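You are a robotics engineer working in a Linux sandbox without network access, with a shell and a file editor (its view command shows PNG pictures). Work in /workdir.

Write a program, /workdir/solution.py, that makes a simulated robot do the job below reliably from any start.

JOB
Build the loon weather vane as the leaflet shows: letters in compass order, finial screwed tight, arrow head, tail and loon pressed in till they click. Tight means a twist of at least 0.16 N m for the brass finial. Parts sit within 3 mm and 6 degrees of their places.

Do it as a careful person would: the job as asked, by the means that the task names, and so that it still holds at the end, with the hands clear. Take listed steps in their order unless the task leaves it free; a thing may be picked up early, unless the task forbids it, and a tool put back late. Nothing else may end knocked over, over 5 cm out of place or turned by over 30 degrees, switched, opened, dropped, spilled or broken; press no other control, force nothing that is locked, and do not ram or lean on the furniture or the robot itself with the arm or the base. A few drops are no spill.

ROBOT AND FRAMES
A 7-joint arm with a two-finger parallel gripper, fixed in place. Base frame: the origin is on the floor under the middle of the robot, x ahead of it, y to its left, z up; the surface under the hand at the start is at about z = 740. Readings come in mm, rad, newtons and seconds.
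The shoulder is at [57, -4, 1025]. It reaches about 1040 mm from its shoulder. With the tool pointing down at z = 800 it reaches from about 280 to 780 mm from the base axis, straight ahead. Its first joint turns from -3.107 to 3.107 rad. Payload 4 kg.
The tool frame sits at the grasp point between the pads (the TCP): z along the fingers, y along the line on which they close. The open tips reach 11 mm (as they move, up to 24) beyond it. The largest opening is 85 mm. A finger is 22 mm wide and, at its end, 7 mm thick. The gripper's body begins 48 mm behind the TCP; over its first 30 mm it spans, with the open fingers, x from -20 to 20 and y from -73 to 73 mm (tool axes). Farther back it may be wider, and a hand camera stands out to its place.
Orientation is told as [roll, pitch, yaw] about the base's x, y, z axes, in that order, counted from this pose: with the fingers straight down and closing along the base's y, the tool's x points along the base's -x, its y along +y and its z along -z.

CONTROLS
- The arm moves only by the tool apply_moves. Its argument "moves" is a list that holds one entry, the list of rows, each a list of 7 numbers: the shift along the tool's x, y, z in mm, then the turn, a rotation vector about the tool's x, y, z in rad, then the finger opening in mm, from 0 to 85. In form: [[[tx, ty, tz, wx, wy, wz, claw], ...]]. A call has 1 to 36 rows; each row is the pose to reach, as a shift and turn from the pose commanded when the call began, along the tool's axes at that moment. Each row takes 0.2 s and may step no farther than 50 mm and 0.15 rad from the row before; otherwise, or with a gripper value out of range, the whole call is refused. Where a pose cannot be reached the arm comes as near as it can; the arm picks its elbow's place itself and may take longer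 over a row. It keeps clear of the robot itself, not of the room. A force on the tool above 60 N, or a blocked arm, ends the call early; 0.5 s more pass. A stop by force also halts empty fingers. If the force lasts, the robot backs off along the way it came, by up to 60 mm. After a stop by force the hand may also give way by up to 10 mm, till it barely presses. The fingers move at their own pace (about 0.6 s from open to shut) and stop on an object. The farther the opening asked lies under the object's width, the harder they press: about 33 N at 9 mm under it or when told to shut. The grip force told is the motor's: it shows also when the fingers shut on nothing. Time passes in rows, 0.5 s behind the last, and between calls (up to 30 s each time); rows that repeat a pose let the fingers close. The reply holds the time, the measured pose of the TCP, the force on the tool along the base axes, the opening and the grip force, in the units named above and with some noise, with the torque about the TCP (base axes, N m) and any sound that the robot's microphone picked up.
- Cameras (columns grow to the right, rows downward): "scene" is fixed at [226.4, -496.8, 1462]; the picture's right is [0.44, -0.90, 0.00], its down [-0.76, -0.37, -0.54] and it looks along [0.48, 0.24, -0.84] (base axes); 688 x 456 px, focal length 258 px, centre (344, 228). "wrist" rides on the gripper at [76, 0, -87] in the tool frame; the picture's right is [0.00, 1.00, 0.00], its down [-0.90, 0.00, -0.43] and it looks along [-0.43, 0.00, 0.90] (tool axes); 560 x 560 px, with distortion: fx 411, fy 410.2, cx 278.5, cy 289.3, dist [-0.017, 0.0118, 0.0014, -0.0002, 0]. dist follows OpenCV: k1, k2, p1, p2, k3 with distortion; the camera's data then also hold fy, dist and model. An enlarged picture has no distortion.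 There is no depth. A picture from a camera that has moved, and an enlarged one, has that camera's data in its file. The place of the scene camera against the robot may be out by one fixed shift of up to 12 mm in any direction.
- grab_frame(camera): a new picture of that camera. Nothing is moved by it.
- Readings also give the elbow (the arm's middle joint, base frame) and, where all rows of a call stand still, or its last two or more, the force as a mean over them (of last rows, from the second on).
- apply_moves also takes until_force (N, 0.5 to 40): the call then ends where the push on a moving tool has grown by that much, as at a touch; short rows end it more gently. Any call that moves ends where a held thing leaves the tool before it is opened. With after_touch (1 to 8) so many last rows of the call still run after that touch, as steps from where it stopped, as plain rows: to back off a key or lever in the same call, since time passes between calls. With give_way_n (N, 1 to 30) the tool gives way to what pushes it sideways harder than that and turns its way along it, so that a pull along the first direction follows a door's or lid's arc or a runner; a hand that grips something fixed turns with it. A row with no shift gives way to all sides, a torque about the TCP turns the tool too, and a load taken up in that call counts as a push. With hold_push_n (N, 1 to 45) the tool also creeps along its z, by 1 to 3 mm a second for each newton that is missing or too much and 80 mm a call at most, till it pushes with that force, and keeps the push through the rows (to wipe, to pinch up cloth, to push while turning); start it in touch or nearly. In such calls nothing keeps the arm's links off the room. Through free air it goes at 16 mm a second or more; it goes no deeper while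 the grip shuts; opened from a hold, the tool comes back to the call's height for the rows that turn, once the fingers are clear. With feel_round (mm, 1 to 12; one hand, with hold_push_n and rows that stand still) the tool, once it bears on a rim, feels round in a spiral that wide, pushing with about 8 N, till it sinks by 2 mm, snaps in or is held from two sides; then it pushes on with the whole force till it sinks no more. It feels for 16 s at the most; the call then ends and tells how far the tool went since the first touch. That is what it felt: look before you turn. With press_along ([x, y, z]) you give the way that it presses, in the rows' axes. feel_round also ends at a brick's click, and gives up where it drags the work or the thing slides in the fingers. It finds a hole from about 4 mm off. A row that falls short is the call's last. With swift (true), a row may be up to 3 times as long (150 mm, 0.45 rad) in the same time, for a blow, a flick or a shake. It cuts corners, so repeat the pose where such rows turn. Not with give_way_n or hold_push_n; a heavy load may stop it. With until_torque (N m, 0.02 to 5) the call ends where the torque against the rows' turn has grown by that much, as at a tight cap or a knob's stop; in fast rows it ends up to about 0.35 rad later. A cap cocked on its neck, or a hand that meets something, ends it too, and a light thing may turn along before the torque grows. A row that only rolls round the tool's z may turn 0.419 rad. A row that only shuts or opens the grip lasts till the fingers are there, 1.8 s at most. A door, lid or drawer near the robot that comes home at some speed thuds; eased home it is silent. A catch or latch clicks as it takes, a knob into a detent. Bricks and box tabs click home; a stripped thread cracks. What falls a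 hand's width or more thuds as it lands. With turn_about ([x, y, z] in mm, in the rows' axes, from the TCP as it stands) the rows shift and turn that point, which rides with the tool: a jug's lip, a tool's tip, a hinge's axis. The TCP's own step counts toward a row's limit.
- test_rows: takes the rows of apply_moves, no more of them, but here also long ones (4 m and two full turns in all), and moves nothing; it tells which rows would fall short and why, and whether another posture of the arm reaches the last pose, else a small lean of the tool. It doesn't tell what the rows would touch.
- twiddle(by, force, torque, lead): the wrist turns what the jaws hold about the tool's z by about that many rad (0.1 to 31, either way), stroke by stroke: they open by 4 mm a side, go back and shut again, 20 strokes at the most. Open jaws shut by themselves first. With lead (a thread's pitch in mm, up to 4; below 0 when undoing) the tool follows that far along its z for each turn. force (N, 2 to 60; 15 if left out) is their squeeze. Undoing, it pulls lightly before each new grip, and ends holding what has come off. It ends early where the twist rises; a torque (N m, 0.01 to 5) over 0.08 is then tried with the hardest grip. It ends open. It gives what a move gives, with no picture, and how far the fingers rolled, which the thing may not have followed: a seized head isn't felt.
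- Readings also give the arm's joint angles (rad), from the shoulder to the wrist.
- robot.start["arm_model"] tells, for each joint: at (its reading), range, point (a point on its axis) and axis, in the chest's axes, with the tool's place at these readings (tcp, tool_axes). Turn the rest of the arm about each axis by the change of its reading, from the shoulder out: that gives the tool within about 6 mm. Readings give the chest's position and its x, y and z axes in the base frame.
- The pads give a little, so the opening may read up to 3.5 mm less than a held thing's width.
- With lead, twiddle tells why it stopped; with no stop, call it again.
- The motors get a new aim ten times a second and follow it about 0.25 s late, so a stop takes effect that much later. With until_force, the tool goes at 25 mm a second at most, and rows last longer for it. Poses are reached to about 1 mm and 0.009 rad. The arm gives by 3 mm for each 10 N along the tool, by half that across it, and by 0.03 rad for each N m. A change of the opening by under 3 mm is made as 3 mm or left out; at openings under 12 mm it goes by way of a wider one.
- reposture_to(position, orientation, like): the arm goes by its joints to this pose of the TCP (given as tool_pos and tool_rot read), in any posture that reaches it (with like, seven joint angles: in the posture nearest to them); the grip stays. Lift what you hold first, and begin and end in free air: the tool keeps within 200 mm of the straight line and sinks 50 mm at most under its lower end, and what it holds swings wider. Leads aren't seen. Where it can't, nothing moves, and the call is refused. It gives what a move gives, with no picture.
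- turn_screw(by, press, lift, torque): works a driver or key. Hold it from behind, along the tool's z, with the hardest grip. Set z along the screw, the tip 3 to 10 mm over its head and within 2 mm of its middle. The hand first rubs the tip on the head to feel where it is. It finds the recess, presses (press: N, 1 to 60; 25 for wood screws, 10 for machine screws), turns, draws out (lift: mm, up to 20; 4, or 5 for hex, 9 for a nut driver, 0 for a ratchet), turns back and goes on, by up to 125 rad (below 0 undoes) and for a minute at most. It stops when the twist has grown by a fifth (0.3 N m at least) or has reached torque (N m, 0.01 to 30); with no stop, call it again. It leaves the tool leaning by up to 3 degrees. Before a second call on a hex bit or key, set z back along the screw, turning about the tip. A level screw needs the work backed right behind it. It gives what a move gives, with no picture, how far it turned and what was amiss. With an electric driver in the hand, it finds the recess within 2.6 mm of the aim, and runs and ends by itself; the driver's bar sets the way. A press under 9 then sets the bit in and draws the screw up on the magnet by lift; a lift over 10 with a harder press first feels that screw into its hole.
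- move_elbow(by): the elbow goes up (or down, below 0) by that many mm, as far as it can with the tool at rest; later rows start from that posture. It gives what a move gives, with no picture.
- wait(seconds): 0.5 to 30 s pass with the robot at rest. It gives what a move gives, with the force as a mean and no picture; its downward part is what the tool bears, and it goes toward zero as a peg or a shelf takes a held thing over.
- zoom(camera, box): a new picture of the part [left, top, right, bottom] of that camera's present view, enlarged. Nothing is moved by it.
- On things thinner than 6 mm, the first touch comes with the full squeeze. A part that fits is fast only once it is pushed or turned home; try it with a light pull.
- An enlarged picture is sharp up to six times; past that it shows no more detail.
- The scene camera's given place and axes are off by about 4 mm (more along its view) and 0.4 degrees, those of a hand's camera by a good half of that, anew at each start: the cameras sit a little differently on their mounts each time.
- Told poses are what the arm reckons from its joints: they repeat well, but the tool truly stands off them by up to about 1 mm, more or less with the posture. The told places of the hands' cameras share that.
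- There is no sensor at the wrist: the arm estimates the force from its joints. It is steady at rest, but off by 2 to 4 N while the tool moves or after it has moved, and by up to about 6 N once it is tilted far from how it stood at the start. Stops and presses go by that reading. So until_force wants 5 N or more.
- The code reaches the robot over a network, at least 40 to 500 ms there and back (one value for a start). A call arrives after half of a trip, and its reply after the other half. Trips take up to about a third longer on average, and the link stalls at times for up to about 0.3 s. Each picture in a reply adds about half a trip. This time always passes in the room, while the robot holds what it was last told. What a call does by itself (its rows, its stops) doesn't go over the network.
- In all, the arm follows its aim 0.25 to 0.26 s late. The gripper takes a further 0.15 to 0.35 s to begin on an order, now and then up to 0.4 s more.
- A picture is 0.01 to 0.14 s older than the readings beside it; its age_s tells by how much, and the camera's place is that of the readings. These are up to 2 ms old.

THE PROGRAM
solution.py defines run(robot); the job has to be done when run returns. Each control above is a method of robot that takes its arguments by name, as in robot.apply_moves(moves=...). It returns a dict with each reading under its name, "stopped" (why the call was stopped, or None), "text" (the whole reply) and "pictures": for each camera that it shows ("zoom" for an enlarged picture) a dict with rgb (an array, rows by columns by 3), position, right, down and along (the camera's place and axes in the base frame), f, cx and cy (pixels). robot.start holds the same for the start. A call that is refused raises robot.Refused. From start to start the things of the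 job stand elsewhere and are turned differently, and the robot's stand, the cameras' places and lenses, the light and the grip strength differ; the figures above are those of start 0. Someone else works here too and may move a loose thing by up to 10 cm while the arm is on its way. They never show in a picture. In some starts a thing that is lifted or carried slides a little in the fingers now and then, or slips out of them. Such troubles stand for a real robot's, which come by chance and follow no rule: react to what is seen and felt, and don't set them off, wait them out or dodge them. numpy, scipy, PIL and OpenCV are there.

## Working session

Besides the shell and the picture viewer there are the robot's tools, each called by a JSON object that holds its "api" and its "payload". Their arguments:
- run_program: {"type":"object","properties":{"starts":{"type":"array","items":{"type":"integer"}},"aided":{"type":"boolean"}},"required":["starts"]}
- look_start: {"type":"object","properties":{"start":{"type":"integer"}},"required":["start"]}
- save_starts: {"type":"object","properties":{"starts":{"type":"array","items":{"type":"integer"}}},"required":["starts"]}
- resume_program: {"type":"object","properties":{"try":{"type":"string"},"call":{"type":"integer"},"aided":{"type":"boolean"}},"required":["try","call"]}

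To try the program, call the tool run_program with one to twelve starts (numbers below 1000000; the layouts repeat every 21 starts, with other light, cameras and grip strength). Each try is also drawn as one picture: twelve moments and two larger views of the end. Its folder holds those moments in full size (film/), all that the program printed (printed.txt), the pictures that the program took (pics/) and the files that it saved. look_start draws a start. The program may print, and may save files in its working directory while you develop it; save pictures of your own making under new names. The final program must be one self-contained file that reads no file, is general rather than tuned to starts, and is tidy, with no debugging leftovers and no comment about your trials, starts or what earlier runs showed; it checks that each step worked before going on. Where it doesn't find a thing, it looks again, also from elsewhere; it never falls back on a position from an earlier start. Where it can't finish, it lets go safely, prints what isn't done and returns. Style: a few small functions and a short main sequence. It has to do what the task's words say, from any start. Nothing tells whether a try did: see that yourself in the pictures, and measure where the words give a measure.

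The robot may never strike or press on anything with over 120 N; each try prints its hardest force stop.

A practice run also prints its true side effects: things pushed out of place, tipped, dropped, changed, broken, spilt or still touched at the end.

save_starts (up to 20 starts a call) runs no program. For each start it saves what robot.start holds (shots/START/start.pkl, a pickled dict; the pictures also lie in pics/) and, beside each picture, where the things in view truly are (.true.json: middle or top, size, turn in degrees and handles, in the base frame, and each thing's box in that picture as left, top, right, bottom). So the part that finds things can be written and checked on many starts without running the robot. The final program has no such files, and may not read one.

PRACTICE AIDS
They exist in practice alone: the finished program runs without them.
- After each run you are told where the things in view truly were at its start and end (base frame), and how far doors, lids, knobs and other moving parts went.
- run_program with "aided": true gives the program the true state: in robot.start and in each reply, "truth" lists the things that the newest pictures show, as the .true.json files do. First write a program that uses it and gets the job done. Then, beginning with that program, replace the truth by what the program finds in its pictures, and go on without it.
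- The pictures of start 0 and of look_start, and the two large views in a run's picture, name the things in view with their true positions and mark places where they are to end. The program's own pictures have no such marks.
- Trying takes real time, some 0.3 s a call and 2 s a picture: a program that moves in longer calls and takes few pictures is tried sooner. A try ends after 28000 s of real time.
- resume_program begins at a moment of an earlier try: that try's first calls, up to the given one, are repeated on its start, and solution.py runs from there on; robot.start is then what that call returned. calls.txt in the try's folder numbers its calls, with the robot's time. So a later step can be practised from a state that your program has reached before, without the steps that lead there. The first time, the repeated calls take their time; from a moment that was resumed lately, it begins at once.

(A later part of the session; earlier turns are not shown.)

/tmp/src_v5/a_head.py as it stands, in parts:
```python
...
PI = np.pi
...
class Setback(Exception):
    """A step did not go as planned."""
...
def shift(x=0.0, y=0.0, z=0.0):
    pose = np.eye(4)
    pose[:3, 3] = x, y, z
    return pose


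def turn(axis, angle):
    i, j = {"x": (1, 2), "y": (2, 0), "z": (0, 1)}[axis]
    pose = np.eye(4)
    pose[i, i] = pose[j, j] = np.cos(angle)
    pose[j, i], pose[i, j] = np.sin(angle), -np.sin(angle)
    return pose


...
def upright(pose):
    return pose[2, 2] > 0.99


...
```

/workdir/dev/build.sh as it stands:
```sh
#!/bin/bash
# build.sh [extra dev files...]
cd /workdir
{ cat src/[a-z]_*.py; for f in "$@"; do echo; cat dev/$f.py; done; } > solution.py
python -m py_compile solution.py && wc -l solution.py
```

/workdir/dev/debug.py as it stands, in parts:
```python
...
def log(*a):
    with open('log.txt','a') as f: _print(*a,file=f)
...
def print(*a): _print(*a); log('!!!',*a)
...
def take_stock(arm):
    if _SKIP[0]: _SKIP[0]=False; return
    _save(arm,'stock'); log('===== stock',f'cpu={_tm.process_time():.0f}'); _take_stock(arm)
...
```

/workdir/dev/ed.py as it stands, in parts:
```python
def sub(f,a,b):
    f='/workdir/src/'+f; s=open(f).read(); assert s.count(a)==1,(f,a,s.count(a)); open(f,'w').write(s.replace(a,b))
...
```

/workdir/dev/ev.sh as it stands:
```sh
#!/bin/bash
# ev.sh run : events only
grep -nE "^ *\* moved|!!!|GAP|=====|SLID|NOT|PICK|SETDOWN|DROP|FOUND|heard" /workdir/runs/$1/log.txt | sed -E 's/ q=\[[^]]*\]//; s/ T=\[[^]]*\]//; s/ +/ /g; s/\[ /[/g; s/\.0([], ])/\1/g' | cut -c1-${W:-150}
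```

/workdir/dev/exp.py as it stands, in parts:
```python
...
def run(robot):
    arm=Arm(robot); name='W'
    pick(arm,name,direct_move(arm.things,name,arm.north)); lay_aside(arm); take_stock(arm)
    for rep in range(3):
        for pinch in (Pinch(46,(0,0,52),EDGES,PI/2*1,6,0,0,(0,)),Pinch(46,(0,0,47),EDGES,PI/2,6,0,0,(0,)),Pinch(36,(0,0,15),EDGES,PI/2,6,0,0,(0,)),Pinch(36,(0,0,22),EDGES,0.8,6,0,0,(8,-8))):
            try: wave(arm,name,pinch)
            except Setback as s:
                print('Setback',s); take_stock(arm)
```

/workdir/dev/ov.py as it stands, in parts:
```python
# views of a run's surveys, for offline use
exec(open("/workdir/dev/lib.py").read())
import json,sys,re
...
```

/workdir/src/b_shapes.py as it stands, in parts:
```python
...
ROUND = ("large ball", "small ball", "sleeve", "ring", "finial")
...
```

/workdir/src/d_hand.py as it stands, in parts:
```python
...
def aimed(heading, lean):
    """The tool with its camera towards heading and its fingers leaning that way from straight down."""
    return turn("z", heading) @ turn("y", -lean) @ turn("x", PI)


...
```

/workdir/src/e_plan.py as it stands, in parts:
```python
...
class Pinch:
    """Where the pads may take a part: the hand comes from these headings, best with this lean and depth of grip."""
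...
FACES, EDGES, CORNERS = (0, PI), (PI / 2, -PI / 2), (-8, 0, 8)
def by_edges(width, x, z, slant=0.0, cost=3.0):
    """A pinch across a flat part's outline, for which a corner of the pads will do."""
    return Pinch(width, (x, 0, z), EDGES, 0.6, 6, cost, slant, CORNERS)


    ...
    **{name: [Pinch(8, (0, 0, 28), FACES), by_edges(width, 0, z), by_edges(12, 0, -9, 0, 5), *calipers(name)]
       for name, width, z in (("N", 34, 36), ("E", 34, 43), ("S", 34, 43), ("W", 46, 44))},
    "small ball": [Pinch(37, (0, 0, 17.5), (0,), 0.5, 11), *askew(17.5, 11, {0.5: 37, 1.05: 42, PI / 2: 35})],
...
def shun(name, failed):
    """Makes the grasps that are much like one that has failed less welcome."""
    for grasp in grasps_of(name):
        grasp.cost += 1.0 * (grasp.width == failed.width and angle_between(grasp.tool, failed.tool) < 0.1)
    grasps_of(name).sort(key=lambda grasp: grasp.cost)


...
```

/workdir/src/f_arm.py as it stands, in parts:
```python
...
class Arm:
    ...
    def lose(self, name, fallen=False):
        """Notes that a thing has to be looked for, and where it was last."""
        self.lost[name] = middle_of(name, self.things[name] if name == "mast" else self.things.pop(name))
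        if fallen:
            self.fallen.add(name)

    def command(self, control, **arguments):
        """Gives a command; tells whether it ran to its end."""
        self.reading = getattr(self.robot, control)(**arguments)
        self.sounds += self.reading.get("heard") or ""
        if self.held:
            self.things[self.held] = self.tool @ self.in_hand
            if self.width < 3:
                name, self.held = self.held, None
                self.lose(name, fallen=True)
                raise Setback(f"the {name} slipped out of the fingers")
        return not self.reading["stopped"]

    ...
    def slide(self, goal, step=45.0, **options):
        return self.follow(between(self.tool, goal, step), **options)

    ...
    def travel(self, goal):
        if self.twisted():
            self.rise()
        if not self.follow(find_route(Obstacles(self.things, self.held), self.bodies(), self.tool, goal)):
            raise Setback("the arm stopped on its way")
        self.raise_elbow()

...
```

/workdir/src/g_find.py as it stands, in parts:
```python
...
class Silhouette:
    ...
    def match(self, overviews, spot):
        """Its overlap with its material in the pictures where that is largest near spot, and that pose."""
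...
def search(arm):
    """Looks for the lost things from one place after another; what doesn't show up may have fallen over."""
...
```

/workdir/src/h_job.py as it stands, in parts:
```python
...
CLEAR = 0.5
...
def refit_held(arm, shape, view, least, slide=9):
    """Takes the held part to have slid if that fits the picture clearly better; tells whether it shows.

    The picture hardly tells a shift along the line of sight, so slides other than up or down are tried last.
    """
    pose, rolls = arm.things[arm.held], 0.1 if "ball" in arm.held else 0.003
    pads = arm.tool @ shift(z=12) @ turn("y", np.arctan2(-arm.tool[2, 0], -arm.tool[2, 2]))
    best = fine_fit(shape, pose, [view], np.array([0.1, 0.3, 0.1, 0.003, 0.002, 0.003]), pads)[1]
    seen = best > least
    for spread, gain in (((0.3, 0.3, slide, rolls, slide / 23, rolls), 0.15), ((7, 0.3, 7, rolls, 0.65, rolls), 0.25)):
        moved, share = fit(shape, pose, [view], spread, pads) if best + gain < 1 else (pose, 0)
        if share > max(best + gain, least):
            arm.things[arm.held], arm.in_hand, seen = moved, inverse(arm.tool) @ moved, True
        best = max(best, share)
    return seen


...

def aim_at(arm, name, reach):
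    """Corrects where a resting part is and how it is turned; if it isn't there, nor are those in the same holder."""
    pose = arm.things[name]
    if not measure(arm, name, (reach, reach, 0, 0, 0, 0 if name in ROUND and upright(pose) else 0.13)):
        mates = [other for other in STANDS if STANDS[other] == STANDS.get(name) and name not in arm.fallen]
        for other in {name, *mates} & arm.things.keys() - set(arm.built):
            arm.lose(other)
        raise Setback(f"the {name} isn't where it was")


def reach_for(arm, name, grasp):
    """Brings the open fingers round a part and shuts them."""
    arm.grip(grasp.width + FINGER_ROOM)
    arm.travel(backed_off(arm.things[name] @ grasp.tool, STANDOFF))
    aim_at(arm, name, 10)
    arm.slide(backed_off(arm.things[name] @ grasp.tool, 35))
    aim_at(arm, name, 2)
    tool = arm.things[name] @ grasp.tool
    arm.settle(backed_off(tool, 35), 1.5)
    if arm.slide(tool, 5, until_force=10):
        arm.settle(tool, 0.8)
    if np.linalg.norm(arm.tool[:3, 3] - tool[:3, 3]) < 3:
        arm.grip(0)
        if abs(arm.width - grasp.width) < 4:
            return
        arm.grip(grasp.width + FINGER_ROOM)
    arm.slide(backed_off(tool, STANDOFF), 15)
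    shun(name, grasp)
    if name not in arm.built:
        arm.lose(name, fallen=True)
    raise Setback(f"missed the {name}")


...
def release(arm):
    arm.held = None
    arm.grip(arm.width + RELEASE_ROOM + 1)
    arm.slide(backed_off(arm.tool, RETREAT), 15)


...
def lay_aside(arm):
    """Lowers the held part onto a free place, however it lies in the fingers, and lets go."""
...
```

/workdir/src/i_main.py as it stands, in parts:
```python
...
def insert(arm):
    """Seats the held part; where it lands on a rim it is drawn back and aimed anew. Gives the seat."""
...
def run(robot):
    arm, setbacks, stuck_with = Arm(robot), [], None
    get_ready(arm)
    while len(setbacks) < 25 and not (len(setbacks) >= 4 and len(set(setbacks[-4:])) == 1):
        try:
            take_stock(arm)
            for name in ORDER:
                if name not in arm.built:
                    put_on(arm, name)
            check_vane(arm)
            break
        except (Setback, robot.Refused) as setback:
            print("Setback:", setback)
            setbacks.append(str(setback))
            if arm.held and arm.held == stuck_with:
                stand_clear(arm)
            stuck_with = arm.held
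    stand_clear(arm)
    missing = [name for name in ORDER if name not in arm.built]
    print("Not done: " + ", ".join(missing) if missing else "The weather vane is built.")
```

```bash
cd /workdir && export OMP_NUM_THREADS=1 OPENBLAS_NUM_THREADS=1 && python3 - <<'EOF'
s=open('dev/exp.py').read()
s=s.replace("lay_aside(arm); take_stock(arm)","""tool=shift(590,150,740+75)@aimed(0,0)@turn('x',0.6); arm.travel(tool); arm.slide(shift(z=-60)@tool,4,until_force=6); release(arm); arm.lose(name,True); _SKIP[0]=False; take_stock(arm)""")
open('dev/exp.py','w').write(s)
EOF
dev/build.sh state debug exp
```

```text
2003 solution.py
```

{"api": "resume_program", "payload": {"try": "025_start0", "call": 128, "aided": true}}

```text
start 0: the program ran to its end; ended at 675 s after 232 calls; force stops 0; side effects: none; picture: runs/029_start0/film.png
truly, at the start (base frame, mm): weather vane mast middle [612.0, -186.0, 858.0], turned -98.0 degrees; large copper ball middle [378.0, -157.0, 765.0], turned 32.0 degrees; compass cross middle [588.0, 171.0, 750.0], turned 76.0 degrees; north letter middle [397.0, 62.0, 780.0], turned -87.0 degrees; east letter middle [390.0, 202.0, 780.0], turned -87.0 degrees; south letter middle [401.0, -8.0, 780.0], turned -87.0 degrees; west letter middle [394.0, 132.0, 781.0], turned -87.0 degrees; small copper ball middle [391.0, -573.0, 758.0], turned 127.0 degrees; long brass sleeve middle [349.0, -644.0, 761.0], turned -143.0 degrees; arrow shaft middle [671.0, -542.0, 754.0], turned 123.0 degrees; white bearing ring middle [456.0, -236.0, 744.0], turned -138.0 degrees; brass finial middle [321.0, 89.0, 754.0], turned 122.0 degrees; arrow head middle [472.0, -619.0, 777.0], turned -97.0 degrees; loon figure middle [485.0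, -507.0, 804.0], turned -97.0 degrees; arrow tail middle [499.0, -394.0, 776.0], turned -97.0 degrees; letter holder middle [395.0, 97.0, 752.0], turned -87.0 degrees
truly, at the end (base frame, mm): weather vane mast middle [612.0, -186.0, 858.0], turned -98.0 degrees; large copper ball middle [612.0, -187.0, 805.0], turned -141.0 degrees; compass cross middle [613.0, -187.0, 841.0], turned -98.0 degrees; north letter middle [397.0, 62.0, 780.0], turned -87.0 degrees; east letter middle [390.0, 202.0, 780.0], turned -87.0 degrees; south letter middle [401.0, -8.0, 780.0], turned -87.0 degrees; west letter middle [631.0, 143.0, 744.0], turned -7.0 degrees; small copper ball middle [391.0, -573.0, 758.0], turned 127.0 degrees; long brass sleeve middle [349.0, -644.0, 761.0], turned -143.0 degrees; arrow shaft middle [671.0, -542.0, 754.0], turned 123.0 degrees; white bearing ring middle [456.0, -236.0, 744.0], turned -138.0 degrees; brass finial middle [321.0, 89.0, 754.0], turned 122.0 degrees; arrow head middle [472.0, -619.0, 777.0], turned -97.0 degrees; loon figure middle [485.0, -507.0, 804.0], turned -97.0 degrees; arrow tail middle [499.0, -394.0, 776.0], turned -97.0 degrees; letter holder middle [395.0, 97.0, 752.0], turned -87.0 degrees
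Setback the W slipped out of the fingers
Setback the W slipped out of the fingers
Setback the W slipped out of the fingers
```

```bash
cd /workdir && r=$(ls runs | tail -1); grep -E "EXP|PICK|in hand|!!!|no grasp|g=[34][0-9]\.[0-9]/[23]|FOUND" runs/$r/log.txt | sed -E 's/ q=\[[^]]*\]//; s/ T=\[[^]]*\]//; s/apply_m //; s/ +/ /g; s/\[ /[/g' | grep -vE "^#.* n=([3-9]|[0-9][0-9]) " | cut -c1-140
```

```text
PICK W cost=0.63 at=[-1.24 0. 37.43] w=8 lean=7
 * in hand W [-2.03 0.09 21.02] tilt=0 yaw=-87.0 belief=[-1.74 -0. 20.71]
 FOUND {'W': [588.0, 179.4, 744.5]} left []
EXP Pinch(width=46, point=(0, 0, 52), headings=(1.5707963267948966, -1.5707963267948966), lean=1.5707963267948966, depth=6, cost=0, slant=0,
PICK W cost=0.60 at=[0. 18.43 52. ] w=46 lean=90
#177 t=359 n=2 p=[595. 144.6 762.8] F=[-0.7 -1.3 1.6] g=46.0/32.9 
 * in hand W [-34.77 0.18 18.87] tilt=91 yaw=12.0 belief=[-35.12 -0. 18.37]
#183 t=373 wait n=0 {'seconds': 0.6} p=[594.8 145. 762.5] F=[0. -1. 0.8] g=46.0/33.0 
no grasp
EXP Pinch(width=36, point=(0, 0, 15), headings=(1.5707963267948966, -1.5707963267948966), lean=1.5707963267948966, depth=6, cost=0, slant=0,
PICK W cost=0.60 at=[0. 19.73 15. ] w=36 lean=90
#192 t=387 n=2 p=[587.6 181.7 764.2] F=[2.2 -0.9 1.2] g=36.4/33.1 
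 * in hand W [2.04 -0.98 20. ] tilt=91 yaw=11.0 belief=[2. 0. 19.7]
#198 t=400 wait n=0 {'seconds': 0.6} p=[587.8 181.9 763.5] F=[0. -2.2 0.6] g=35.6/33.0 
EXP Pinch(width=36, point=(0, 0, 22), headings=(1.5707963267948966, -1.5707963267948966), lean=0.8, depth=6, cost=0, slant=0, corners=(8, -8
PICK W cost=0.61 at=[0. 19.61 30.3 ] w=36 lean=45
#209 t=419 n=2 p=[592.1 166.3 767.8] F=[-1.4 0.6 5.3] g=34.0/32.7 
 * in hand W [34.02 -7.58 35.76] tilt=91 yaw=14.0 belief=[8.58 0.02 25.72]
!!! Setback the W slipped out of the fingers
 FOUND {'W': [598.4, 167.3, 744.5]} left []
EXP Pinch(width=46, point=(0, 0, 52), headings=(1.5707963267948966, -1.5707963267948966), lean=1.5707963267948966, depth=6, cost=0, slant=0,
PICK W cost=0.60 at=[0. 18.43 52. ] w=46 lean=90
#246 t=484 n=2 p=[607.7 133.1 762.7] F=[-0.6 -0.9 0.8] g=46.0/32.3 
 * in hand W [-34.79 -0.23 18.73] tilt=91 yaw=15.0 belief=[-35.51 -0. 18.13]
#252 t=497 wait n=0 {'seconds': 0.6} p=[607.6 133.9 762.7] F=[0. -1.1 1.1] g=46.0/32.8 
no grasp
EXP Pinch(width=36, point=(0, 0, 15), headings=(1.5707963267948966, -1.5707963267948966), lean=1.5707963267948966, depth=6, cost=0, slant=0,
PICK W cost=0.61 at=[0. 19.73 15. ] w=36 lean=90
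#262 t=513 n=2 p=[598.3 169.5 764.5] F=[0.6 -0.4 1.6] g=36.4/32.6 
 * in hand W [1.7 -0.22 20.4 ] tilt=91 yaw=15.0 belief=[1.49 0. 20. ]
#268 t=526 wait n=0 {'seconds': 0.6} p=[598.8 169.5 764.5] F=[1.4 -0.5 0.9] g=36.4/31.8 
EXP Pinch(width=36, point=(0, 0, 22), headings=(1.5707963267948966, -1.5707963267948966), lean=0.8, depth=6, cost=0, slant=0, corners=(8, -8
PICK W cost=0.61 at=[0. 19.61 30.3 ] w=36 lean=45
#277 t=543 n=2 p=[603.8 155.1 768.1] F=[-2. 0.9 6. ] g=34.0/32.4 
 * in hand W [36.72 -14.28 36.51] tilt=91 yaw=7.0 belief=[8.09 -0.08 26.27]
!!! Setback the W slipped out of the fingers
 FOUND {'W': [616.9, 156.7, 744.5]} left []
EXP Pinch(width=46, point=(0, 0, 52), headings=(1.5707963267948966, -1.5707963267948966), lean=1.5707963267948966, depth=6, cost=0, slant=0,
PICK W cost=0.60 at=[-0. -18.43 52. ] w=46 lean=90
#314 t=602 n=2 p=[622.1 121.1 763.3] F=[-1. -2.2 4. ] g=46.0/32.5 
 * in hand W [-35.37 -0.37 19.14] tilt=91 yaw=8.0 belief=[-35.69 -0. 18.94]
#320 t=616 wait n=0 {'seconds': 0.6} p=[621.7 121.8 763.6] F=[0.6 -0.5 1.3] g=46.0/32.6 
no grasp
no grasp
EXP Pinch(width=36, point=(0, 0, 22), headings=(1.5707963267948966, -1.5707963267948966), lean=0.8, depth=6, cost=0, slant=0, corners=(8, -8
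PICK W cost=0.64 at=[-0. -19.61 30.3 ] w=36 lean=45
#331 t=636 n=2 p=[619.4 145.9 767.9] F=[-0.7 0.3 6.2] g=33.5/32.2 
 * in hand W [37.57 -12.04 32.89] tilt=91 yaw=-7.0 belief=[9.24 0.02 25.37]
!!! Setback the W slipped out of the fingers
 FOUND {'W': [631.1, 142.7, 744.5]} left []
```

```bash
cd /workdir && python3 - <<'EOF'
import glob,re
for f in sorted(glob.glob('runs/*/log.txt')):
    L=open(f).read().split('\n'); out=[]; t=0; t0=0; cur=None
    if not any('slipped' in l and 'practice' not in l for l in L) or '029' in f: continue
    for l in L:
        m=re.match(r'#\d+ t=(\d+)',l)
        if m:
            t=int(m.group(1))
            if cur and t0 is None and re.search(r'g=[\d.]+/[2-5]\d',l): t0=t
        if l.startswith('PICK'):
            cur=l.split()[1]+re.search(r'w=(\d+)',l).group(1); t0=None; out.append(cur)
        if 'slipped' in l and l.startswith('!!!'): out[-1:]=[(out[-1] if out else '')+f'[SLIP {t-(t0 or t)}s]']
        if l.startswith('  SLID'):
            d=[float(x) for x in re.findall(r'-?[\d.]+',l.split('w=')[0])]
            if abs(d[2])>1.8 and out: out[-1]+=f'(s{d[2]:.0f})'
    print(f.split('/')[1],' '.join(out))
EOF
```

```text
022_start1 large53 cross10 W8 S8 E8 N8(s5) small37 sleeve20 shaft8 ring22 finial27 finial27[SLIP 4s] finial27 finial27 head10 tail10 tail10 tail10
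022_start10 large53 cross10 W8(s2) S8 E8 N8(s5) small37 small37[SLIP 4s]
023_start1 large53 cross10 W8(s3) S8 E8 N8 small37 sleeve20 shaft8 shaft8 ring22 finial27 finial27 head10 tail10 tail10[SLIP 2s]
023_start10 large53 cross10[SLIP 6s] cross10 W8 S8 E8 N8 small37 sleeve20 shaft8(s2) shaft8(s2)
024_start10 large53 cross10 W8 S8 E8(s2)(s2) E8 E34 E34[SLIP 6s] E34 N8 small37 sleeve20 shaft8[SLIP 4s] shaft8 ring22 finial27 finial27 head8 tail8 loon12
024_start5 large53 cross10 W8 S8[SLIP 2s] S8(s3) S8 S8 S8(s3) E8 N8 small37 sleeve20[SLIP 5s] sleeve20 shaft8(s2) ring22 finial27 finial27 head8 tail8(s3) loon12
027_start15 large53 large53 cross10 W8[SLIP 7s] W66[SLIP 15s] W46[SLIP 5s] W46[SLIP 6s]
027_start9 large53 cross10[SLIP 5s] cross10 W8(s3) S8 E8 N8 small37 sleeve20 shaft8 shaft8 ring22(s-2) finial27[SLIP 2s] finial27 finial27 head8(s10)(s5) tail8 loon12
```

```bash
cd /workdir && export OMP_NUM_THREADS=1 OPENBLAS_NUM_THREADS=1 && cat dev/ed.py && cat > /tmp/e.py <<'EOF'
import sys; sys.path.insert(0,'/workdir/dev')
from ed import *
sub('e_plan.py','''    """A pinch across a flat part's outline, for which a corner of the pads will do."""
    return Pinch(width, (x, 0, z), EDGES, 0.6, 6, cost, slant, CORNERS)''','''    """A pinch across a flat part's outline: best with the whole tips of the pads, but a corner of them will do."""
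    return Pinch(width, (x, 0, z), EDGES, PI / 2, 6, cost, slant, CORNERS)''')
sub('e_plan.py','''(("N", 34, 36), ("E", 34, 43), ("S", 34, 43), ("W", 46, 44))''','''(("N", 34, 34), ("E", 34, 44), ("S", 34, 44), ("W", 46, 47))''')
sub('f_arm.py','''                self.lose(name, fallen=True)
                raise Setback(f"the {name} slipped''','''                self.lose(name, fallen=True)
                shun(name, self.grasp)
                raise Setback(f"the {name} slipped''')
sub('h_job.py','''    pose, rolls = arm.things[arm.held], 0.1 if "ball" in arm.held else 0.003
''','''    pose = arm.things[arm.held]
    rolls = 0.1 if "ball" in arm.held or arm.held == "shaft" and arm.width > 20 else 0.003
''')
sub('h_job.py','''def aim_at(arm, name, reach):''','''def aim_at(arm, name, grasp, reach, least):''')
sub('h_job.py','''0 if name in ROUND and upright(pose) else 0.13)):
''','''0 if name in ROUND and upright(pose) else 0.13), least=least):
''')
sub('h_job.py','''            arm.lose(other)
        raise''','''            arm.lose(other)
        shun(name, grasp)
        raise''')
sub('h_job.py','aim_at(arm, name, 10)','aim_at(arm, name, grasp, 10, CLEAR)')
sub('h_job.py','aim_at(arm, name, 2)','aim_at(arm, name, grasp, 2, 0.4)')
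sub('i_main.py','''len(setbacks) < 25 and not (len(setbacks) >= 4 and len(set(setbacks[-4:])) == 1):''','''len(setbacks) < 30 and not (len(setbacks) >= 8 and len(set(setbacks[-8:])) == 1):''')
EOF
python3 /tmp/e.py; cat dev/p4.py | head -40
```

```text
def sub(f,a,b):
    f='/workdir/src/'+f; s=open(f).read(); assert s.count(a)==1,(f,a,s.count(a)); open(f,'w').write(s.replace(a,b))
def cut(f,a,b,new):
    """replace from a up to (not including) b; b None = end"""
    f='/workdir/src/'+f; s=open(f).read(); assert s.count(a)==1,(f,a,s.count(a)); i=s.index(a); j=len(s) if b is None else s.index(b,i+1)
    open(f,'w').write(s[:i]+new+s[j:])
# random drops, ideal robot: p4.py seed0 seed1 [part]
exec(open('p3.py').read().split("if __name__=='__main__':\n    ims")[0])
def case(seed,only=None):
    rng=np.random.default_rng(seed); st=[s for s in range(20) if s!=13][seed%19]; arm=Ideal(st); arm.things=th=world(st)
    f=f'/tmp/north{st}.pk'
    if not os.path.exists(f): pickle.dump(choose_north(th),open(f,'wb'))
    arm.north=load(f); name=only or ORDER[rng.integers(len(ORDER))]
    for n in ORDER[:ORDER.index(name)]: th[n]=seats_for(th,n,arm.north)[0]; arm.built.append(n)
    pts=cKDTree(Obstacles(th,name).points); R=rests(name,True)
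    R=R[1:3] if name in STANDS else R
    while True:
        r=R[rng.integers(len(R))]; r=turn('z',rng.uniform(0,2*PI))@r; p=middle_of(name,th[name])[:2]+rng.normal(0,60,2)
        P=shift(*p-middle_of(name,r)[:2],740)@r; q=apply(inverse(th['table']),apply(P,SHAPES[name].corners))
        if pts.query(apply(P,SHAPES[name].points))[0].min()>3 and (abs(q[:,:2])<np.array(TABLE_SIZE)/2-10).all() and not (abs(apply(inverse(th['mast']),(*p,740))[:2])<80).all() and not (abs(apply(inverse(th['leaflet']),(*p,740))[:2])<(210,96)).all(): break
    th[name]=P; arm.fallen.add(name); return arm,name,st
if __name__=='__main__':
  for seed in (range(int(sys.argv[1]),int(sys.argv[2])) if sys.argv[1].isdigit() else eval(sys.argv[1])):
    arm,name,st=case(seed,sys.argv[3] if sys.argv[3:] else None); t0=time.process_time(); OUT.clear(); arm.rise(); th=dict(arm.things)
    try: put_on(arm,name)
    except Setback as e: OUT.append(f'**{e}**'); cv2.imwrite(f'/tmp/fail{seed}.png',draw(th,f'{seed} {name}'))
    print(seed,st,'up' if upright(th[name]) else 'flat',' '.join(OUT),f'| cpu {time.process_time()-t0:.0f}s',flush=True)
```

```bash
cd /workdir && export OMP_NUM_THREADS=1 OPENBLAS_NUM_THREADS=1 && dev/build.sh && cd dev && (timeout 500 python3 p4.py 0 14 W > /tmp/a.txt 2>&1 & timeout 500 python3 p4.py 20 30 S > /tmp/b.txt 2>&1; wait); cut -c1-170 /tmp/a.txt /tmp/b.txt
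```

```text
1855 solution.py
Traceback (most recent call last):
  File "/workdir/dev/p4.py", line 19, in <module>
    try: put_on(arm,name)
         ~~~~~~^^^^^^^^^^
  File "/workdir/src/i_main.py", line 192, in put_on
    fetch(arm, name)
    ~~~~~^^^^^^^^^^^
  File "/workdir/src/i_main.py", line 61, in fetch
    set_down(arm, move.seats)
    ~~~~~~~~^^^^^^^^^^^^^^^^^
  File "/workdir/src/h_job.py", line 147, in set_down
    if bring_down(arm, seat, TAB_LENGTH - 2 if slotted else 2, [6], 1 if slotted else 12):
       ~~~~~~~~~~^^^^^^^^^^^^^^^^^^^^^^^^^^^^^^^^^^^^^^^^^^^^^^^^^^^^^^^^^^^^^^^^^^^^^^^^
TypeError: bring_down() takes 4 positional arguments but 5 were given
Traceback (most recent call last):
  File "/workdir/dev/p4.py", line 19, in <module>
    try: put_on(arm,name)
         ~~~~~~^^^^^^^^^^
  File "/workdir/src/i_main.py", line 192, in put_on
    fetch(arm, name)
    ~~~~~^^^^^^^^^^^
  File "/workdir/src/i_main.py", line 61, in fetch
    set_down(arm, move.seats)
    ~~~~~~~~^^^^^^^^^^^^^^^^^
  File "/workdir/src/h_job.py", line 147, in set_down
    if bring_down(arm, seat, TAB_LENGTH - 2 if slotted else 2, [6], 1 if slotted else 12):
       ~~~~~~~~~~^^^^^^^^^^^^^^^^^^^^^^^^^^^^^^^^^^^^^^^^^^^^^^^^^^^^^^^^^^^^^^^^^^^^^^^^
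TypeError: bring_down() takes 4 positional arguments but 5 were given
```

```bash
cd /workdir/dev && cat p3.py | cut -c1-220
```

```text
exec(open('p2.py').read().split("if __name__")[0])
def draw(th,label,tools=()):
    k=.42; im=np.full((760,640,3),255,np.uint8); px=lambda p:np.round(np.stack([(p[...,0]+100)*k+20,380-p[...,1]*k*1+np.clip(th['table'][1,3],-300,300)*k*.8],-1)).astype(np.int32)
    cv2.polylines(im,[px(apply(th['table'],np.array([(1,1,0),(-1,1,0),(-1,-1,0),(1,-1,0)])*(*np.array(TABLE_SIZE)/2,0)))],1,(0,0,0))
    cv2.polylines(im,[px(apply(th['table'],np.array([(-1,1,0),(1,1,0),(1,-1,0)])*(*np.array(TABLE_SIZE)/2,0)))],0,(0,0,255),2)
    for r in (5,300,500,700): cv2.circle(im,tuple(map(int,px(SHOULDER))),int(r*k),(200,200,200))
    for n,p in th.items():
        if n=='table': continue
        for piece in SHAPES[n.split(':')[0]].pieces: cv2.fillConvexPoly(im,cv2.convexHull(px(apply(p,piece.reshape(-1,3)))),(150,200,220) if ':' in n else (0,0,255) if n=='finial' else (90,90,90)) if ':' not in n else cv
        if ':' not in n: cv2.putText(im,n[:5],tuple(map(int,px(p[:3,3])+(6,-6))),0,.4,(200,0,0))
    if 'finial' in th: cv2.line(im,*[tuple(map(int,px(apply(th['finial'],(0,0,z))))) for z in (0,90)],(0,0,255))
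    cv2.putText(im,label,(5,20),0,.7,(0,0,0),2); return im
if __name__=='__main__':
    ims=[draw(world(st),str(st)) for st in map(int,sys.argv[1:])]; ims+=[ims[0]*0]*(-len(ims)%3)
    cv2.imwrite('/tmp/m.png',np.concatenate([np.concatenate(ims[i:i+3],1) for i in range(0,len(ims),3)]))
```

```bash
cd /workdir/dev && cat p2.py | cut -c1-240
```

```text
# ideal-robot planner test
from sv import truth_of,STARTS,survey_of
exec(open("lib.py").read())
import sys
PLACES=pickle.load(open('places.pkl','rb'))
def world(st):
    T=dict(truth_of(st))
    if st in STARTS: T.update(survey_of(st)[1])
    tb,lf=PLACES[st]; table=shift(tb[0],tb[1],740)@turn('z',tb[2]); y=apply(inverse(table),(lf[0],lf[1],740))[1]
    th={'table':table,'leaflet':table@shift(220,np.clip(y,-80,80))@turn('z',-PI/2)}
    for n,k in TN.items():
        if k not in T: continue
        t=T[k]; r=rests(n,False)[0]; R=turn('z',np.radians(t['yaw']+(90 if n=='finial' else 0)))@r
        th[n]=shift(*t['centre'][:2],740)@shift(*-middle_of(n,R)[:2])@R
        if n in STANDS: th[f'{STANDS[n]}:{n}']=th[n]
    return th
class Ideal(Arm):
    def __init__(s,st):
        class R: start=load(f'../shots/{st}/start.pkl')
        Arm.__init__(s,R); s.t=0; s.reading=dict(s.reading); s.low=99
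    def put(s,T):
        s.reading['tool_pos']=T[:3,3]; s.reading['tool_rot']=Rotation.from_matrix((T@turn('y',PI))[:3,:3]).as_euler('xyz')
        if s.held: s.things[s.held]=T@s.in_hand
    def follow(s,tools,**o):
        tools=[st for a,b in zip([s.tool]+tools,tools) for st in between(a,b,48,.145)]
        w=min(leeway(t) for t in tools) if tools else 1
        if w<-0.02 and s.t: OUT.append(f'<leeway {w:.2f} {s.held}>')
        s.t+=.2*len(tools)+1.3
        if tools: s.put(tools[-1])
        return True
    def raise_elbow(s): pass
    def rise(s): s.put(raised(s.tool,1160))
    def grip(s,o): s.reading['grip_width']=min(o,85) if o else GW[0]
    def command(s,*a,**k): s.reading['stopped']='twist'; s.sounds+='snap'; return True
    def look(s,*a): return None
GW=[0]; OUT=[]
def measure(*a,**k): return True
def measure_held(arm): return True
def fit(shape,pose,views,*a,**k):
    if len(views)<2: OUT.append(f'<{len(views)} peeks>')
    return pose,1
def take_hold(arm,name,grasp): arm.held,arm.in_hand=name,inverse(grasp.tool); arm.things[name]=arm.tool@arm.in_hand
def press_home(arm): return True
_bd=bring_down
def bring_down(arm,seat,depth,force): _bd(arm,seat,depth,force); arm.put(seat@inverse(arm.in_hand)); return 0
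_rf=reach_for
def reach_for(arm,name,g): GW[0]=g.width; _rf(arm,name,g)
_pick=pick
def pick(arm,n,m):
    OUT.append(f'{n[:5]} {m.cost:.1f}/{np.degrees(np.arctan2(m.grasp.tool[2,0],-m.grasp.tool[2,2])):.0f}w{m.grasp.width}'); _pick(arm,n,m)
if __name__=='__main__':
  for st in map(int,sys.argv[1:]):
    arm=Ideal(st); arm.things=world(st); t0=time.process_time(); OUT.clear(); arm.rise(); arm.north=choose_north(arm.things)
    for n in ORDER:
        try: put_on(arm,n)
        except Setback as e:
            OUT.append(f'**{e}**'); arm.held=None; arm.things[n]=seats_for(arm.things,n,arm.north)[0]; arm.built.append(n); arm.rise()
    try: check_vane(arm)
    except Setback as e: OUT.append(f'**{e}**')
    print(st,' '.join(OUT),f'| {arm.t:.0f}s cpu {time.process_time()-t0:.0f}s',flush=True)
```

```bash
cd /workdir/dev && export OMP_NUM_THREADS=1 OPENBLAS_NUM_THREADS=1 && sed -i 's/^def bring_down(arm,seat,depth,force): .*/def bring_down(arm,seat,*a): _bd(arm,seat,*a); arm.put(seat@inverse(arm.in_hand)); return True/' p2.py && (timeout 550 python3 p4.py 0 14 W > /tmp/a.txt 2>&1 & timeout 550 python3 p4.py 20 32 S > /tmp/b.txt 2>&1; wait); cut -c1-170 /tmp/a.txt /tmp/b.txt
```

```text
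0 0 flat W 6.9/90w66 W 6.7/-45w46 W 0.6/7w8 | cpu 10s
1 1 flat W 5.7/-90w66 W 6.1/60w46 | cpu 4s
2 2 flat W 5.6/90w66 W 3.7/90w46 | cpu 3s
3 3 flat W 5.7/53w46 | cpu 1s
4 4 flat W 3.8/68w46 | cpu 1s
5 5 flat W 6.1/98w66 W 4.2/75w46 W 0.4/0w8 | cpu 5s
6 6 flat W 3.8/98w46 W 6.5/-75w46 W 0.9/15w8 | cpu 9s
7 7 flat W 8.0/90w46 W 0.9/15w8 | cpu 6s
8 8 flat W 5.7/98w66 W 5.5/75w46 W 0.4/0w8 | cpu 6s
9 9 flat W 5.8/75w46 | cpu 1s
10 10 flat W 4.1/128w46 W 3.9/82w46 W 0.5/7w8 | cpu 6s
11 11 flat W 3.9/90w46 | cpu 1s
12 12 flat W 6.5/82w66 W 4.2/90w46 W 0.4/0w8 | cpu 6s
13 14 flat W 9.4/-105w46 W 6.2/90w46 W 1.0/15w8 | cpu 8s
20 1 flat S 6.3/90w12 S 3.8/75w34 | cpu 5s
21 2 flat S 7.1/-90w34 | cpu 1s
22 3 flat S 4.4/75w34 S 0.9/15w8 | cpu 4s
23 4 flat S 6.7/-30w34 | cpu 1s
24 5 flat S 5.7/82w12 S 4.5/45w34 | cpu 4s
25 6 flat S 3.7/82w34 | cpu 1s
26 7 flat S 6.4/90w12 S 7.8/-90w34 | cpu 3s
27 8 flat S 7.7/90w34 S 0.5/7w8 | cpu 4s
28 9 flat S 6.6/127w64 S 3.9/60w34 | cpu 3s
29 10 flat S 4.0/53w34 | cpu 1s
30 11 flat S 4.6/45w34 S 0.4/0w8 | cpu 3s
31 12 flat S 6.0/82w34 | cpu 1s
```

```bash
cd /workdir && dev/build.sh debug && df -h /workdir | tail -1 && du -sh runs
```

```text
1982 solution.py
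/dev/vda        252G   11G   71G  14% /
9.1G	runs
```

{"api": "run_program", "payload": {"starts": [16,17,18,15,19,4], "aided": true}}

```text
start 16: the program ran to its end; ended at 1217 s after 549 calls; force stops 0; side effects: none; picture: runs/030_start16/film.png
truly, at the start (base frame, mm): weather vane mast middle [611.0, -356.0, 858.0], turned -43.0 degrees; large copper ball middle [447.0, -490.0, 765.0], turned -23.0 degrees; compass cross middle [765.0, -170.0, 750.0], turned -135.0 degrees; north letter middle [559.0, -55.0, 780.0], turned -122.0 degrees; east letter middle [634.0, 63.0, 780.0], turned -122.0 degrees; south letter middle [522.0, -115.0, 780.0], turned -122.0 degrees; west letter middle [596.0, 4.0, 781.0], turned -122.0 degrees; small copper ball middle [343.0, -342.0, 758.0], turned -31.0 degrees; long brass sleeve middle [276.0, -646.0, 761.0], turned -142.0 degrees; arrow shaft middle [415.0, -637.0, 754.0], turned 45.0 degrees; white bearing ring middle [434.0, -190.0, 744.0], turned 1.0 degrees; brass finial middle [900.0, -75.0, 754.0], turned -26.0 degrees; arrow head middle [246.0, -561.0, 777.0], turned -135.0 degrees; loon figure middle [325.0, -481.0, 804.0], turned -135.0 degrees; arrow tail middle [406.0, -401.0, 776.0], turned -135.0 degrees; ornament holder middle [329.0, -477.0, 763.0], turned -135.0 degrees
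truly, at the end (base frame, mm): weather vane mast middle [611.0, -356.0, 858.0], turned -43.0 degrees; large copper ball middle [612.0, -356.0, 805.0], turned -4.0 degrees; compass cross middle [611.0, -356.0, 841.0], turned -43.0 degrees; north letter middle [683.0, -423.0, 866.0], turned -43.0 degrees; east letter middle [544.0, -428.0, 866.0], turned -134.0 degrees; south letter middle [539.0, -289.0, 866.0], turned -43.0 degrees; west letter middle [678.0, -284.0, 867.0], turned -133.0 degrees; small copper ball middle [612.0, -356.0, 869.0], turned -15.0 degrees; long brass sleeve middle [611.0, -357.0, 907.0], turned -169.0 degrees; arrow shaft middle [611.0, -356.0, 941.0], turned -133.0 degrees; white bearing ring middle [611.0, -356.0, 960.0], turned 152.0 degrees; brass finial middle [611.0, -356.0, 989.0], turned 148.0 degrees; arrow head middle [504.0, -473.0, 939.0], turned -133.0 degrees; loon figure middle [560.0, -412.0, 966.0], turned -133.0 degrees; arrow tail middle [722.0, -236.0, 938.0], turned -132.0 degrees; ornament holder middle [329.0, -477.0, 763.0], turned -135.0 degrees
The weather vane is built.

start 17: the program ran to its end; ended at 1293 s after 606 calls; force stops 0; side effects: none; picture: runs/030_start17/film.png
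truly, at the start (base frame, mm): weather vane mast middle [562.0, 415.0, 858.0], turned 139.0 degrees; large copper ball middle [248.0, 427.0, 765.0], turned 76.0 degrees; compass cross middle [369.0, 575.0, 750.0], turned -130.0 degrees; north letter middle [108.0, 584.0, 780.0], turned -49.0 degrees; east letter middle [16.0, 689.0, 780.0], turned -49.0 degrees; south letter middle [154.0, 531.0, 780.0], turned -49.0 degrees; west letter middle [62.0, 636.0, 781.0], turned -49.0 degrees; small copper ball middle [314.0, 270.0, 758.0], turned 118.0 degrees; long brass sleeve middle [657.0, 125.0, 761.0], turned 106.0 degrees; arrow shaft middle [782.0, 246.0, 754.0], turned 153.0 degrees; white bearing ring middle [376.0, 293.0, 744.0], turned 130.0 degrees; brass finial middle [16.0, 506.0, 754.0], turned 22.0 degrees; arrow head middle [580.0, 220.0, 777.0], turned -40.0 degrees; loon figure middle [494.0, 292.0, 804.0], turned -40.0 degrees; arrow tail middle [407.0, 365.0, 776.0], turned -40.0 degrees; ornament holder middle [490.0, 296.0, 763.0], turned -40.0 degrees
truly, at the end (base frame, mm): weather vane mast middle [562.0, 415.0, 858.0], turned 139.0 degrees; large copper ball middle [561.0, 415.0, 805.0], turned -176.0 degrees; compass cross middle [562.0, 415.0, 841.0], turned 49.0 degrees; north letter middle [498.0, 342.0, 866.0], turned -131.0 degrees; east letter middle [489.0, 480.0, 866.0], turned 139.0 degrees; south letter middle [627.0, 489.0, 866.0], turned -131.0 degrees; west letter middle [636.0, 350.0, 867.0], turned 139.0 degrees; small copper ball middle [562.0, 415.0, 869.0], turned -65.0 degrees; long brass sleeve middle [563.0, 415.0, 907.0], turned 155.0 degrees; arrow shaft middle [563.0, 415.0, 941.0], turned 138.0 degrees;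 white bearing ring middle [563.0, 415.0, 960.0], turned -106.0 degrees; brass finial middle [562.0, 415.0, 989.0], turned -4.0 degrees; arrow head middle [445.0, 521.0, 939.0], turned 138.0 degrees; loon figure middle [506.0, 466.0, 966.0], turned 138.0 degrees; arrow tail middle [683.0, 305.0, 938.0], turned 137.0 degrees
Setback: the shaft isn't where it was
Setback: the shaft isn't where it was
The weather vane is built.

start 18: the program ran to its end; ended at 1193 s after 521 calls; force stops 0; side effects: none; picture: runs/030_start18/film.png
truly, at the start (base frame, mm): weather vane mast middle [397.0, 439.0, 858.0], turned 51.0 degrees; large copper ball middle [539.0, 193.0, 765.0], turned 175.0 degrees; compass cross middle [325.0, 714.0, 750.0], turned 125.0 degrees; north letter middle [188.0, 557.0, 780.0], turned -44.0 degrees; east letter middle [88.0, 655.0, 780.0], turned -44.0 degrees; south letter middle [238.0, 508.0, 780.0], turned -44.0 degrees; west letter middle [138.0, 606.0, 781.0], turned -44.0 degrees; small copper ball middle [516.0, 607.0, 758.0], turned 92.0 degrees; long brass sleeve middle [730.0, 137.0, 761.0], turned 33.0 degrees; arrow shaft middle [733.0, 434.0, 754.0], turned -60.0 degrees; white bearing ring middle [532.0, 287.0, 744.0], turned -92.0 degrees; brass finial middle [110.0, 551.0, 754.0], turned 152.0 degrees; arrow head middle [702.0, 242.0, 777.0], turned -61.0 degrees; loon figure middle [648.0, 340.0, 804.0], turned -61.0 degrees; arrow tail middle [593.0, 440.0, 776.0], turned -61.0 degrees; ornament holder middle [645.0, 346.0, 763.0], turned -61.0 degrees
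truly, at the end (base frame, mm): weather vane mast middle [397.0, 439.0, 858.0], turned 51.0 degrees; large copper ball middle [397.0, 439.0, 805.0], turned 167.0 degrees; compass cross middle [396.0, 439.0, 841.0], turned 141.0 degrees; north letter middle [472.0, 377.0, 866.0], turned -39.0 degrees; east letter middle [334.0, 363.0, 866.0], turned -129.0 degrees; south letter middle [320.0, 501.0, 866.0], turned -39.0 degrees; west letter middle [459.0, 515.0, 867.0], turned -129.0 degrees; small copper ball middle [397.0, 439.0, 869.0], turned -112.0 degrees; long brass sleeve middle [397.0, 439.0, 907.0], turned 67.0 degrees; arrow shaft middle [397.0, 439.0, 941.0], turned -129.0 degrees; white bearing ring middle [397.0, 439.0, 960.0], turned 64.0 degrees; brass finial middle [397.0, 439.0, 989.0], turned 158.0 degrees; arrow head middle [297.0, 316.0, 939.0], turned -129.0 degrees; loon figure middle [349.0, 380.0, 966.0], turned -130.0 degrees
The weather vane is built.

start 15: the program ran to its end; ended at 1781 s after 663 calls; force stops 0; side effects: none; picture: runs/030_start15/film.png
truly, at the start (base frame, mm): weather vane mast middle [632.0, 298.0, 858.0], turned 99.0 degrees; large copper ball middle [400.0, 191.0, 765.0], turned -172.0 degrees; compass cross middle [601.0, 591.0, 750.0], turned 169.0 degrees; north letter middle [422.0, 526.0, 780.0], turned -89.0 degrees; east letter middle [420.0, 666.0, 780.0], turned -89.0 degrees; south letter middle [423.0, 456.0, 780.0], turned -89.0 degrees; west letter middle [421.0, 596.0, 781.0], turned -89.0 degrees; small copper ball middle [480.0, 323.0, 758.0], turned 132.0 degrees; long brass sleeve middle [408.0, 248.0, 761.0], turned 7.0 degrees; arrow shaft middle [679.0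, 9.0, 754.0], turned 165.0 degrees; white bearing ring middle [544.0, -125.0, 744.0], turned -134.0 degrees; brass finial middle [419.0, 802.0, 754.0], turned 5.0 degrees; arrow head middle [473.0, -45.0, 777.0], turned -93.0 degrees; loon figure middle [480.0, 67.0, 804.0], turned -93.0 degrees; arrow tail middle [486.0, 181.0, 776.0], turned -93.0 degrees; letter holder middle [421.0, 561.0, 752.0], turned -89.0 degrees
truly, at the end (base frame, mm): weather vane mast middle [632.0, 298.0, 858.0], turned 99.0 degrees; large copper ball middle [633.0, 297.0, 805.0], turned -148.0 degrees; compass cross middle [632.0, 298.0, 841.0], turned -171.0 degrees; north letter middle [729.0, 313.0, 866.0], turned 9.0 degrees; east letter middle [647.0, 202.0, 866.0], turned -81.0 degrees; south letter middle [535.0, 284.0, 866.0], turned 9.0 degrees; west letter middle [617.0, 396.0, 867.0], turned -81.0 degrees; small copper ball middle [632.0, 298.0, 869.0], turned -39.0 degrees; long brass sleeve middle [633.0, 298.0, 907.0], turned 106.0 degrees; arrow shaft middle [632.0, 298.0, 941.0], turned -81.0 degrees; white bearing ring middle [632.0, 298.0, 960.0], turned -51.0 degrees; brass finial middle [632.0, 298.0, 989.0], turned 143.0 degrees; arrow head middle [657.0, 142.0, 939.0], turned -81.0 degrees; loon figure middle [644.0, 223.0, 966.0], turned -82.0 degrees; arrow tail middle [607.0, 460.0, 938.0], turned -80.0 degrees; ornament holder middle [480.0, 73.0, 763.0], turned -93.0 degrees
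Setback: can't bring the N to its place as it is held
Setback: can't bring the N to its place as it is held
Setback: the shaft isn't where it was
Setback: the loon slipped out of the fingers
The weather vane is built.

start 19: the program ran to its end; ended at 1346 s after 541 calls; force stops 0; side effects: none; picture: runs/030_start19/film.png
truly, at the start (base frame, mm): weather vane mast middle [615.0, -344.0, 858.0], turned 28.0 degrees; large copper ball middle [352.0, -388.0, 765.0], turned -156.0 degrees; compass cross middle [770.0, -172.0, 750.0], turned -43.0 degrees; north letter middle [646.0, -58.0, 780.0], turned -133.0 degrees; east letter middle [742.0, 44.0, 780.0], turned -133.0 degrees; south letter middle [598.0, -109.0, 780.0], turned -133.0 degrees; west letter middle [694.0, -7.0, 781.0], turned -133.0 degrees; small copper ball middle [540.0, -157.0, 758.0], turned 121.0 degrees; long brass sleeve middle [273.0, -499.0, 761.0], turned -180.0 degrees; arrow shaft middle [540.0, -704.0, 754.0], turned -164.0 degrees; white bearing ring middle [221.0, -509.0, 744.0], turned -50.0 degrees; brass finial middle [893.0, 7.0, 754.0], turned 39.0 degrees; arrow head middle [244.0, -620.0, 777.0], turned -140.0 degrees; loon figure middle [329.0, -548.0, 804.0], turned -140.0 degrees; arrow tail middle [417.0, -475.0, 776.0], turned -140.0 degrees; ornament holder middle [334.0, -544.0, 763.0], turned -140.0 degrees
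truly, at the end (base frame, mm): weather vane mast middle [615.0, -344.0, 858.0], turned 28.0 degrees; large copper ball middle [615.0, -343.0, 805.0], turned 26.0 degrees; compass cross middle [615.0, -343.0, 841.0], turned -152.0 degrees; north letter middle [529.0, -390.0, 866.0], turned -152.0 degrees; east letter middle [569.0, -257.0, 866.0], turned 118.0 degrees; south letter middle [701.0, -297.0, 866.0], turned -152.0 degrees; west letter middle [662.0, -429.0, 867.0], turned 118.0 degrees; small copper ball middle [615.0, -343.0, 869.0], turned -79.0 degrees; long brass sleeve middle [616.0, -344.0, 907.0], turned -136.0 degrees; arrow shaft middle [615.0, -344.0, 941.0], turned 118.0 degrees; white bearing ring middle [615.0, -344.0, 960.0], turned 98.0 degrees; brass finial middle [615.0, -344.0, 989.0], turned -140.0 degrees; arrow head middle [542.0, -204.0, 939.0], turned 118.0 degrees; loon figure middle [580.0, -277.0, 966.0], turned 118.0 degrees; arrow tail middle [692.0, -488.0, 938.0], turned 118.0 degrees
The weather vane is built.

start 4: the program ran to its end; ended at 1447 s after 569 calls; force stops 0; side effects: none; picture: runs/030_start4/film.png
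truly, at the start (base frame, mm): weather vane mast middle [543.0, 340.0, 858.0], turned 175.0 degrees; large copper ball middle [373.0, 319.0, 765.0], turned -155.0 degrees; compass cross middle [550.0, 567.0, 750.0], turned -176.0 degrees; north letter middle [334.0, 539.0, 780.0], turned -92.0 degrees; east letter middle [339.0, 679.0, 780.0], turned -92.0 degrees; south letter middle [331.0, 469.0, 780.0], turned -92.0 degrees; west letter middle [336.0, 609.0, 781.0], turned -92.0 degrees; small copper ball middle [312.0, 35.0, 758.0], turned 28.0 degrees; long brass sleeve middle [665.0, 324.0, 761.0], turned 7.0 degrees; arrow shaft middle [692.0, 36.0, 754.0], turned 38.0 degrees; white bearing ring middle [575.0, 201.0, 744.0], turned 162.0 degrees; brass finial middle [405.0, 851.0, 754.0], turned 33.0 degrees; arrow head middle [478.0, -92.0, 777.0], turned -87.0 degrees; loon figure middle [473.0, 19.0, 804.0], turned -87.0 degrees; arrow tail middle [467.0, 133.0, 776.0], turned -87.0 degrees; ornament holder middle [472.0, 25.0, 763.0], turned -87.0 degrees
truly, at the end (base frame, mm): weather vane mast middle [543.0, 340.0, 858.0], turned 175.0 degrees; large copper ball middle [543.0, 340.0, 805.0], turned 170.0 degrees; compass cross middle [543.0, 340.0, 841.0], turned -95.0 degrees; north letter middle [535.0, 242.0, 866.0], turned -95.0 degrees; east letter middle [445.0, 348.0, 866.0], turned 176.0 degrees; south letter middle [551.0, 438.0, 866.0], turned -95.0 degrees; west letter middle [641.0, 332.0, 867.0], turned 175.0 degrees; small copper ball middle [543.0, 340.0, 869.0], turned 38.0 degrees; long brass sleeve middle [543.0, 339.0, 907.0], turned -103.0 degrees; arrow shaft middle [543.0, 340.0, 941.0], turned 176.0 degrees; white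 bearing ring middle [543.0, 339.0, 960.0], turned 77.0 degrees; brass finial middle [543.0, 340.0, 989.0], turned -174.0 degrees; arrow head middle [385.0, 350.0, 939.0], turned 177.0 degrees; loon figure middle [467.0, 345.0, 966.0], turned 176.0 degrees; arrow tail middle [706.0, 328.0, 938.0], turned 176.0 degrees
Setback: the cross isn't where it was
The weather vane is built.
```

```bash
cd /workdir; for r in 030_start17 030_start15; do grep -B4 "!!! Setback" runs/$r/log.txt | grep -vE "^#|^--" | sed -E 's/ +/ /g; s/\[ /[/g' | cut -c1-190; echo; done; W=140 dev/ev.sh 030_start15 | sed -n '/===== N/,/===== small/p'
```

```text
 * in hand tail [1.3 0.15 20.35] tilt=0 yaw=138.0 belief=[0.58 -0. 20.03]
 * in hand tail [0.78 0.03 19.44] tilt=1 yaw=138.0 belief=[0.58 -0. 20.03]
 fit144 shaft q=0.23 d=[0.11 0.01 0. ] w=[0. -0.16 0.23] at=[561.42 413.8 941.56] yaw=137.8 true=[562.0, 415.0, 942.0] 138.0 2
!!! Setback: the shaft isn't where it was
 * in hand tail [1.53 0.45 19.66] tilt=0 yaw=138.0 belief=[0.58 -0. 20.03]
 * in hand tail [1.09 0.33 19.97] tilt=0 yaw=138.0 belief=[0.58 -0. 20.03]
 fit150 shaft q=0.24 d=[-0. -0. -0.] w=[0.01 0.04 -0.08] at=[561.73 414.41 941. ] yaw=137.5 true=[562.0, 415.0, 942.0] 138.0 2
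!!! Setback: the shaft isn't where it was

 * in hand N [-1.01 -0.03 21.86] tilt=4 yaw=8.0 belief=[-1.18 -0. 18.8 ]
 fit074 N q=0.92 d=[0.04 0.02 2.42] w=[0. 4.25 0. ] at=[724.98 309.95 915.59] yaw=8.1 true=[725.0, 310.0, 915.0] 8.0 4
 SLID d=[-0.28 0.02 2.4 ] w=[0. 4.25 0. ] belief=[-0.95 0.02 21.27]
!!! Setback: can't bring the N to its place as it is held
===== stock cpu=181
 * in hand N [-0.81 0.21 21.78] tilt=4 yaw=8.0 belief=[-0.95 0.02 21.27]
===== N cpu=181
!!! Setback: can't bring the N to its place as it is held
 fit094 shaft q=0.86 d=[-0.47 -0.94 -0. ] w=[-0. -0. -0.27] at=[678.2 8.81 754. ] yaw=164.6 true=[679.0, 9.0, 754.0] 165.0 0
 * moved shaft [679.0, 9.0, 754.0] 165.0 0 -> [751.0, 65.0, 754.0] 165.0 0
 fit095 shaft q=0.02 d=[-1.93 -2.31 -0. ] w=[0. -0. 11.79] at=[676.27 6.5 754. ] yaw=176.4 true=[751.0, 65.0, 754.0] 165.0 0
!!! Setback: the shaft isn't where it was
 fit151 loon q=0.82 d=[0. 0.1 0.26] w=[0.03 -0. 0.02] at=[479.69 67.21 804.24] yaw=-93.6 true=[480.0, 67.0, 805.0] -93.0 0
 * in hand loon [2.12 0.37 50.4 ] tilt=0 yaw=-96.0 belief=[0.69 -0. 14.2 ]
!!! Setback: the loon slipped out of the fingers

270:===== N cpu=178
271:PICK N cost=2.47 at=[-0.91 0. 34.91] w=8 lean=7
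286: SLID d=[-0.28 0.02 2.4 ] w=[0. 4.25 0. ] belief=[-0.95 0.02 21.27]
287:!!! Setback: can't bring the N to its place as it is held
288:===== stock cpu=181
291:===== N cpu=181
292:!!! Setback: can't bring the N to its place as it is held
293:SETDOWN N [420.14 665.84 769. ] True
296: SLID d=[-0.06 -0. 0.8 ] w=[-0. 2.14 0. ] belief=[-0.67 0.01 22.1 ]
303: GAP -4.4
307:===== stock cpu=182
309:===== N cpu=182
310:PICK N cost=3.28 at=[-0. -12.59 47.87] w=34 lean=68
341: * moved cross [632, 298, 841] -172 0 -> [632, 298, 842] -171 4
342: * moved E [646, 202, 866] -82 0 -> [648, 202, 867] -81 4
343: * moved S [535, 284, 866] 9 0 -> [537, 284, 873] 9 4
344: * moved W [618, 396, 867] -82 0 -> [619, 396, 868] -81 4
345: GAP -6.0
347: * moved cross [632, 298, 842] -171 4 -> [632, 299, 841] -171 0
348: * moved N [729, 313, 862] 9 0 -> [729, 314, 866] 9 0
349: * moved E [648, 202, 867] -81 4 -> [647, 202, 866] -81 0
350: * moved S [537, 284, 873] 9 4 -> [535, 284, 866] 9 0
351: * moved W [619, 396, 868] -81 4 -> [617, 396, 867] -81 0
355:===== small ball cpu=189
```

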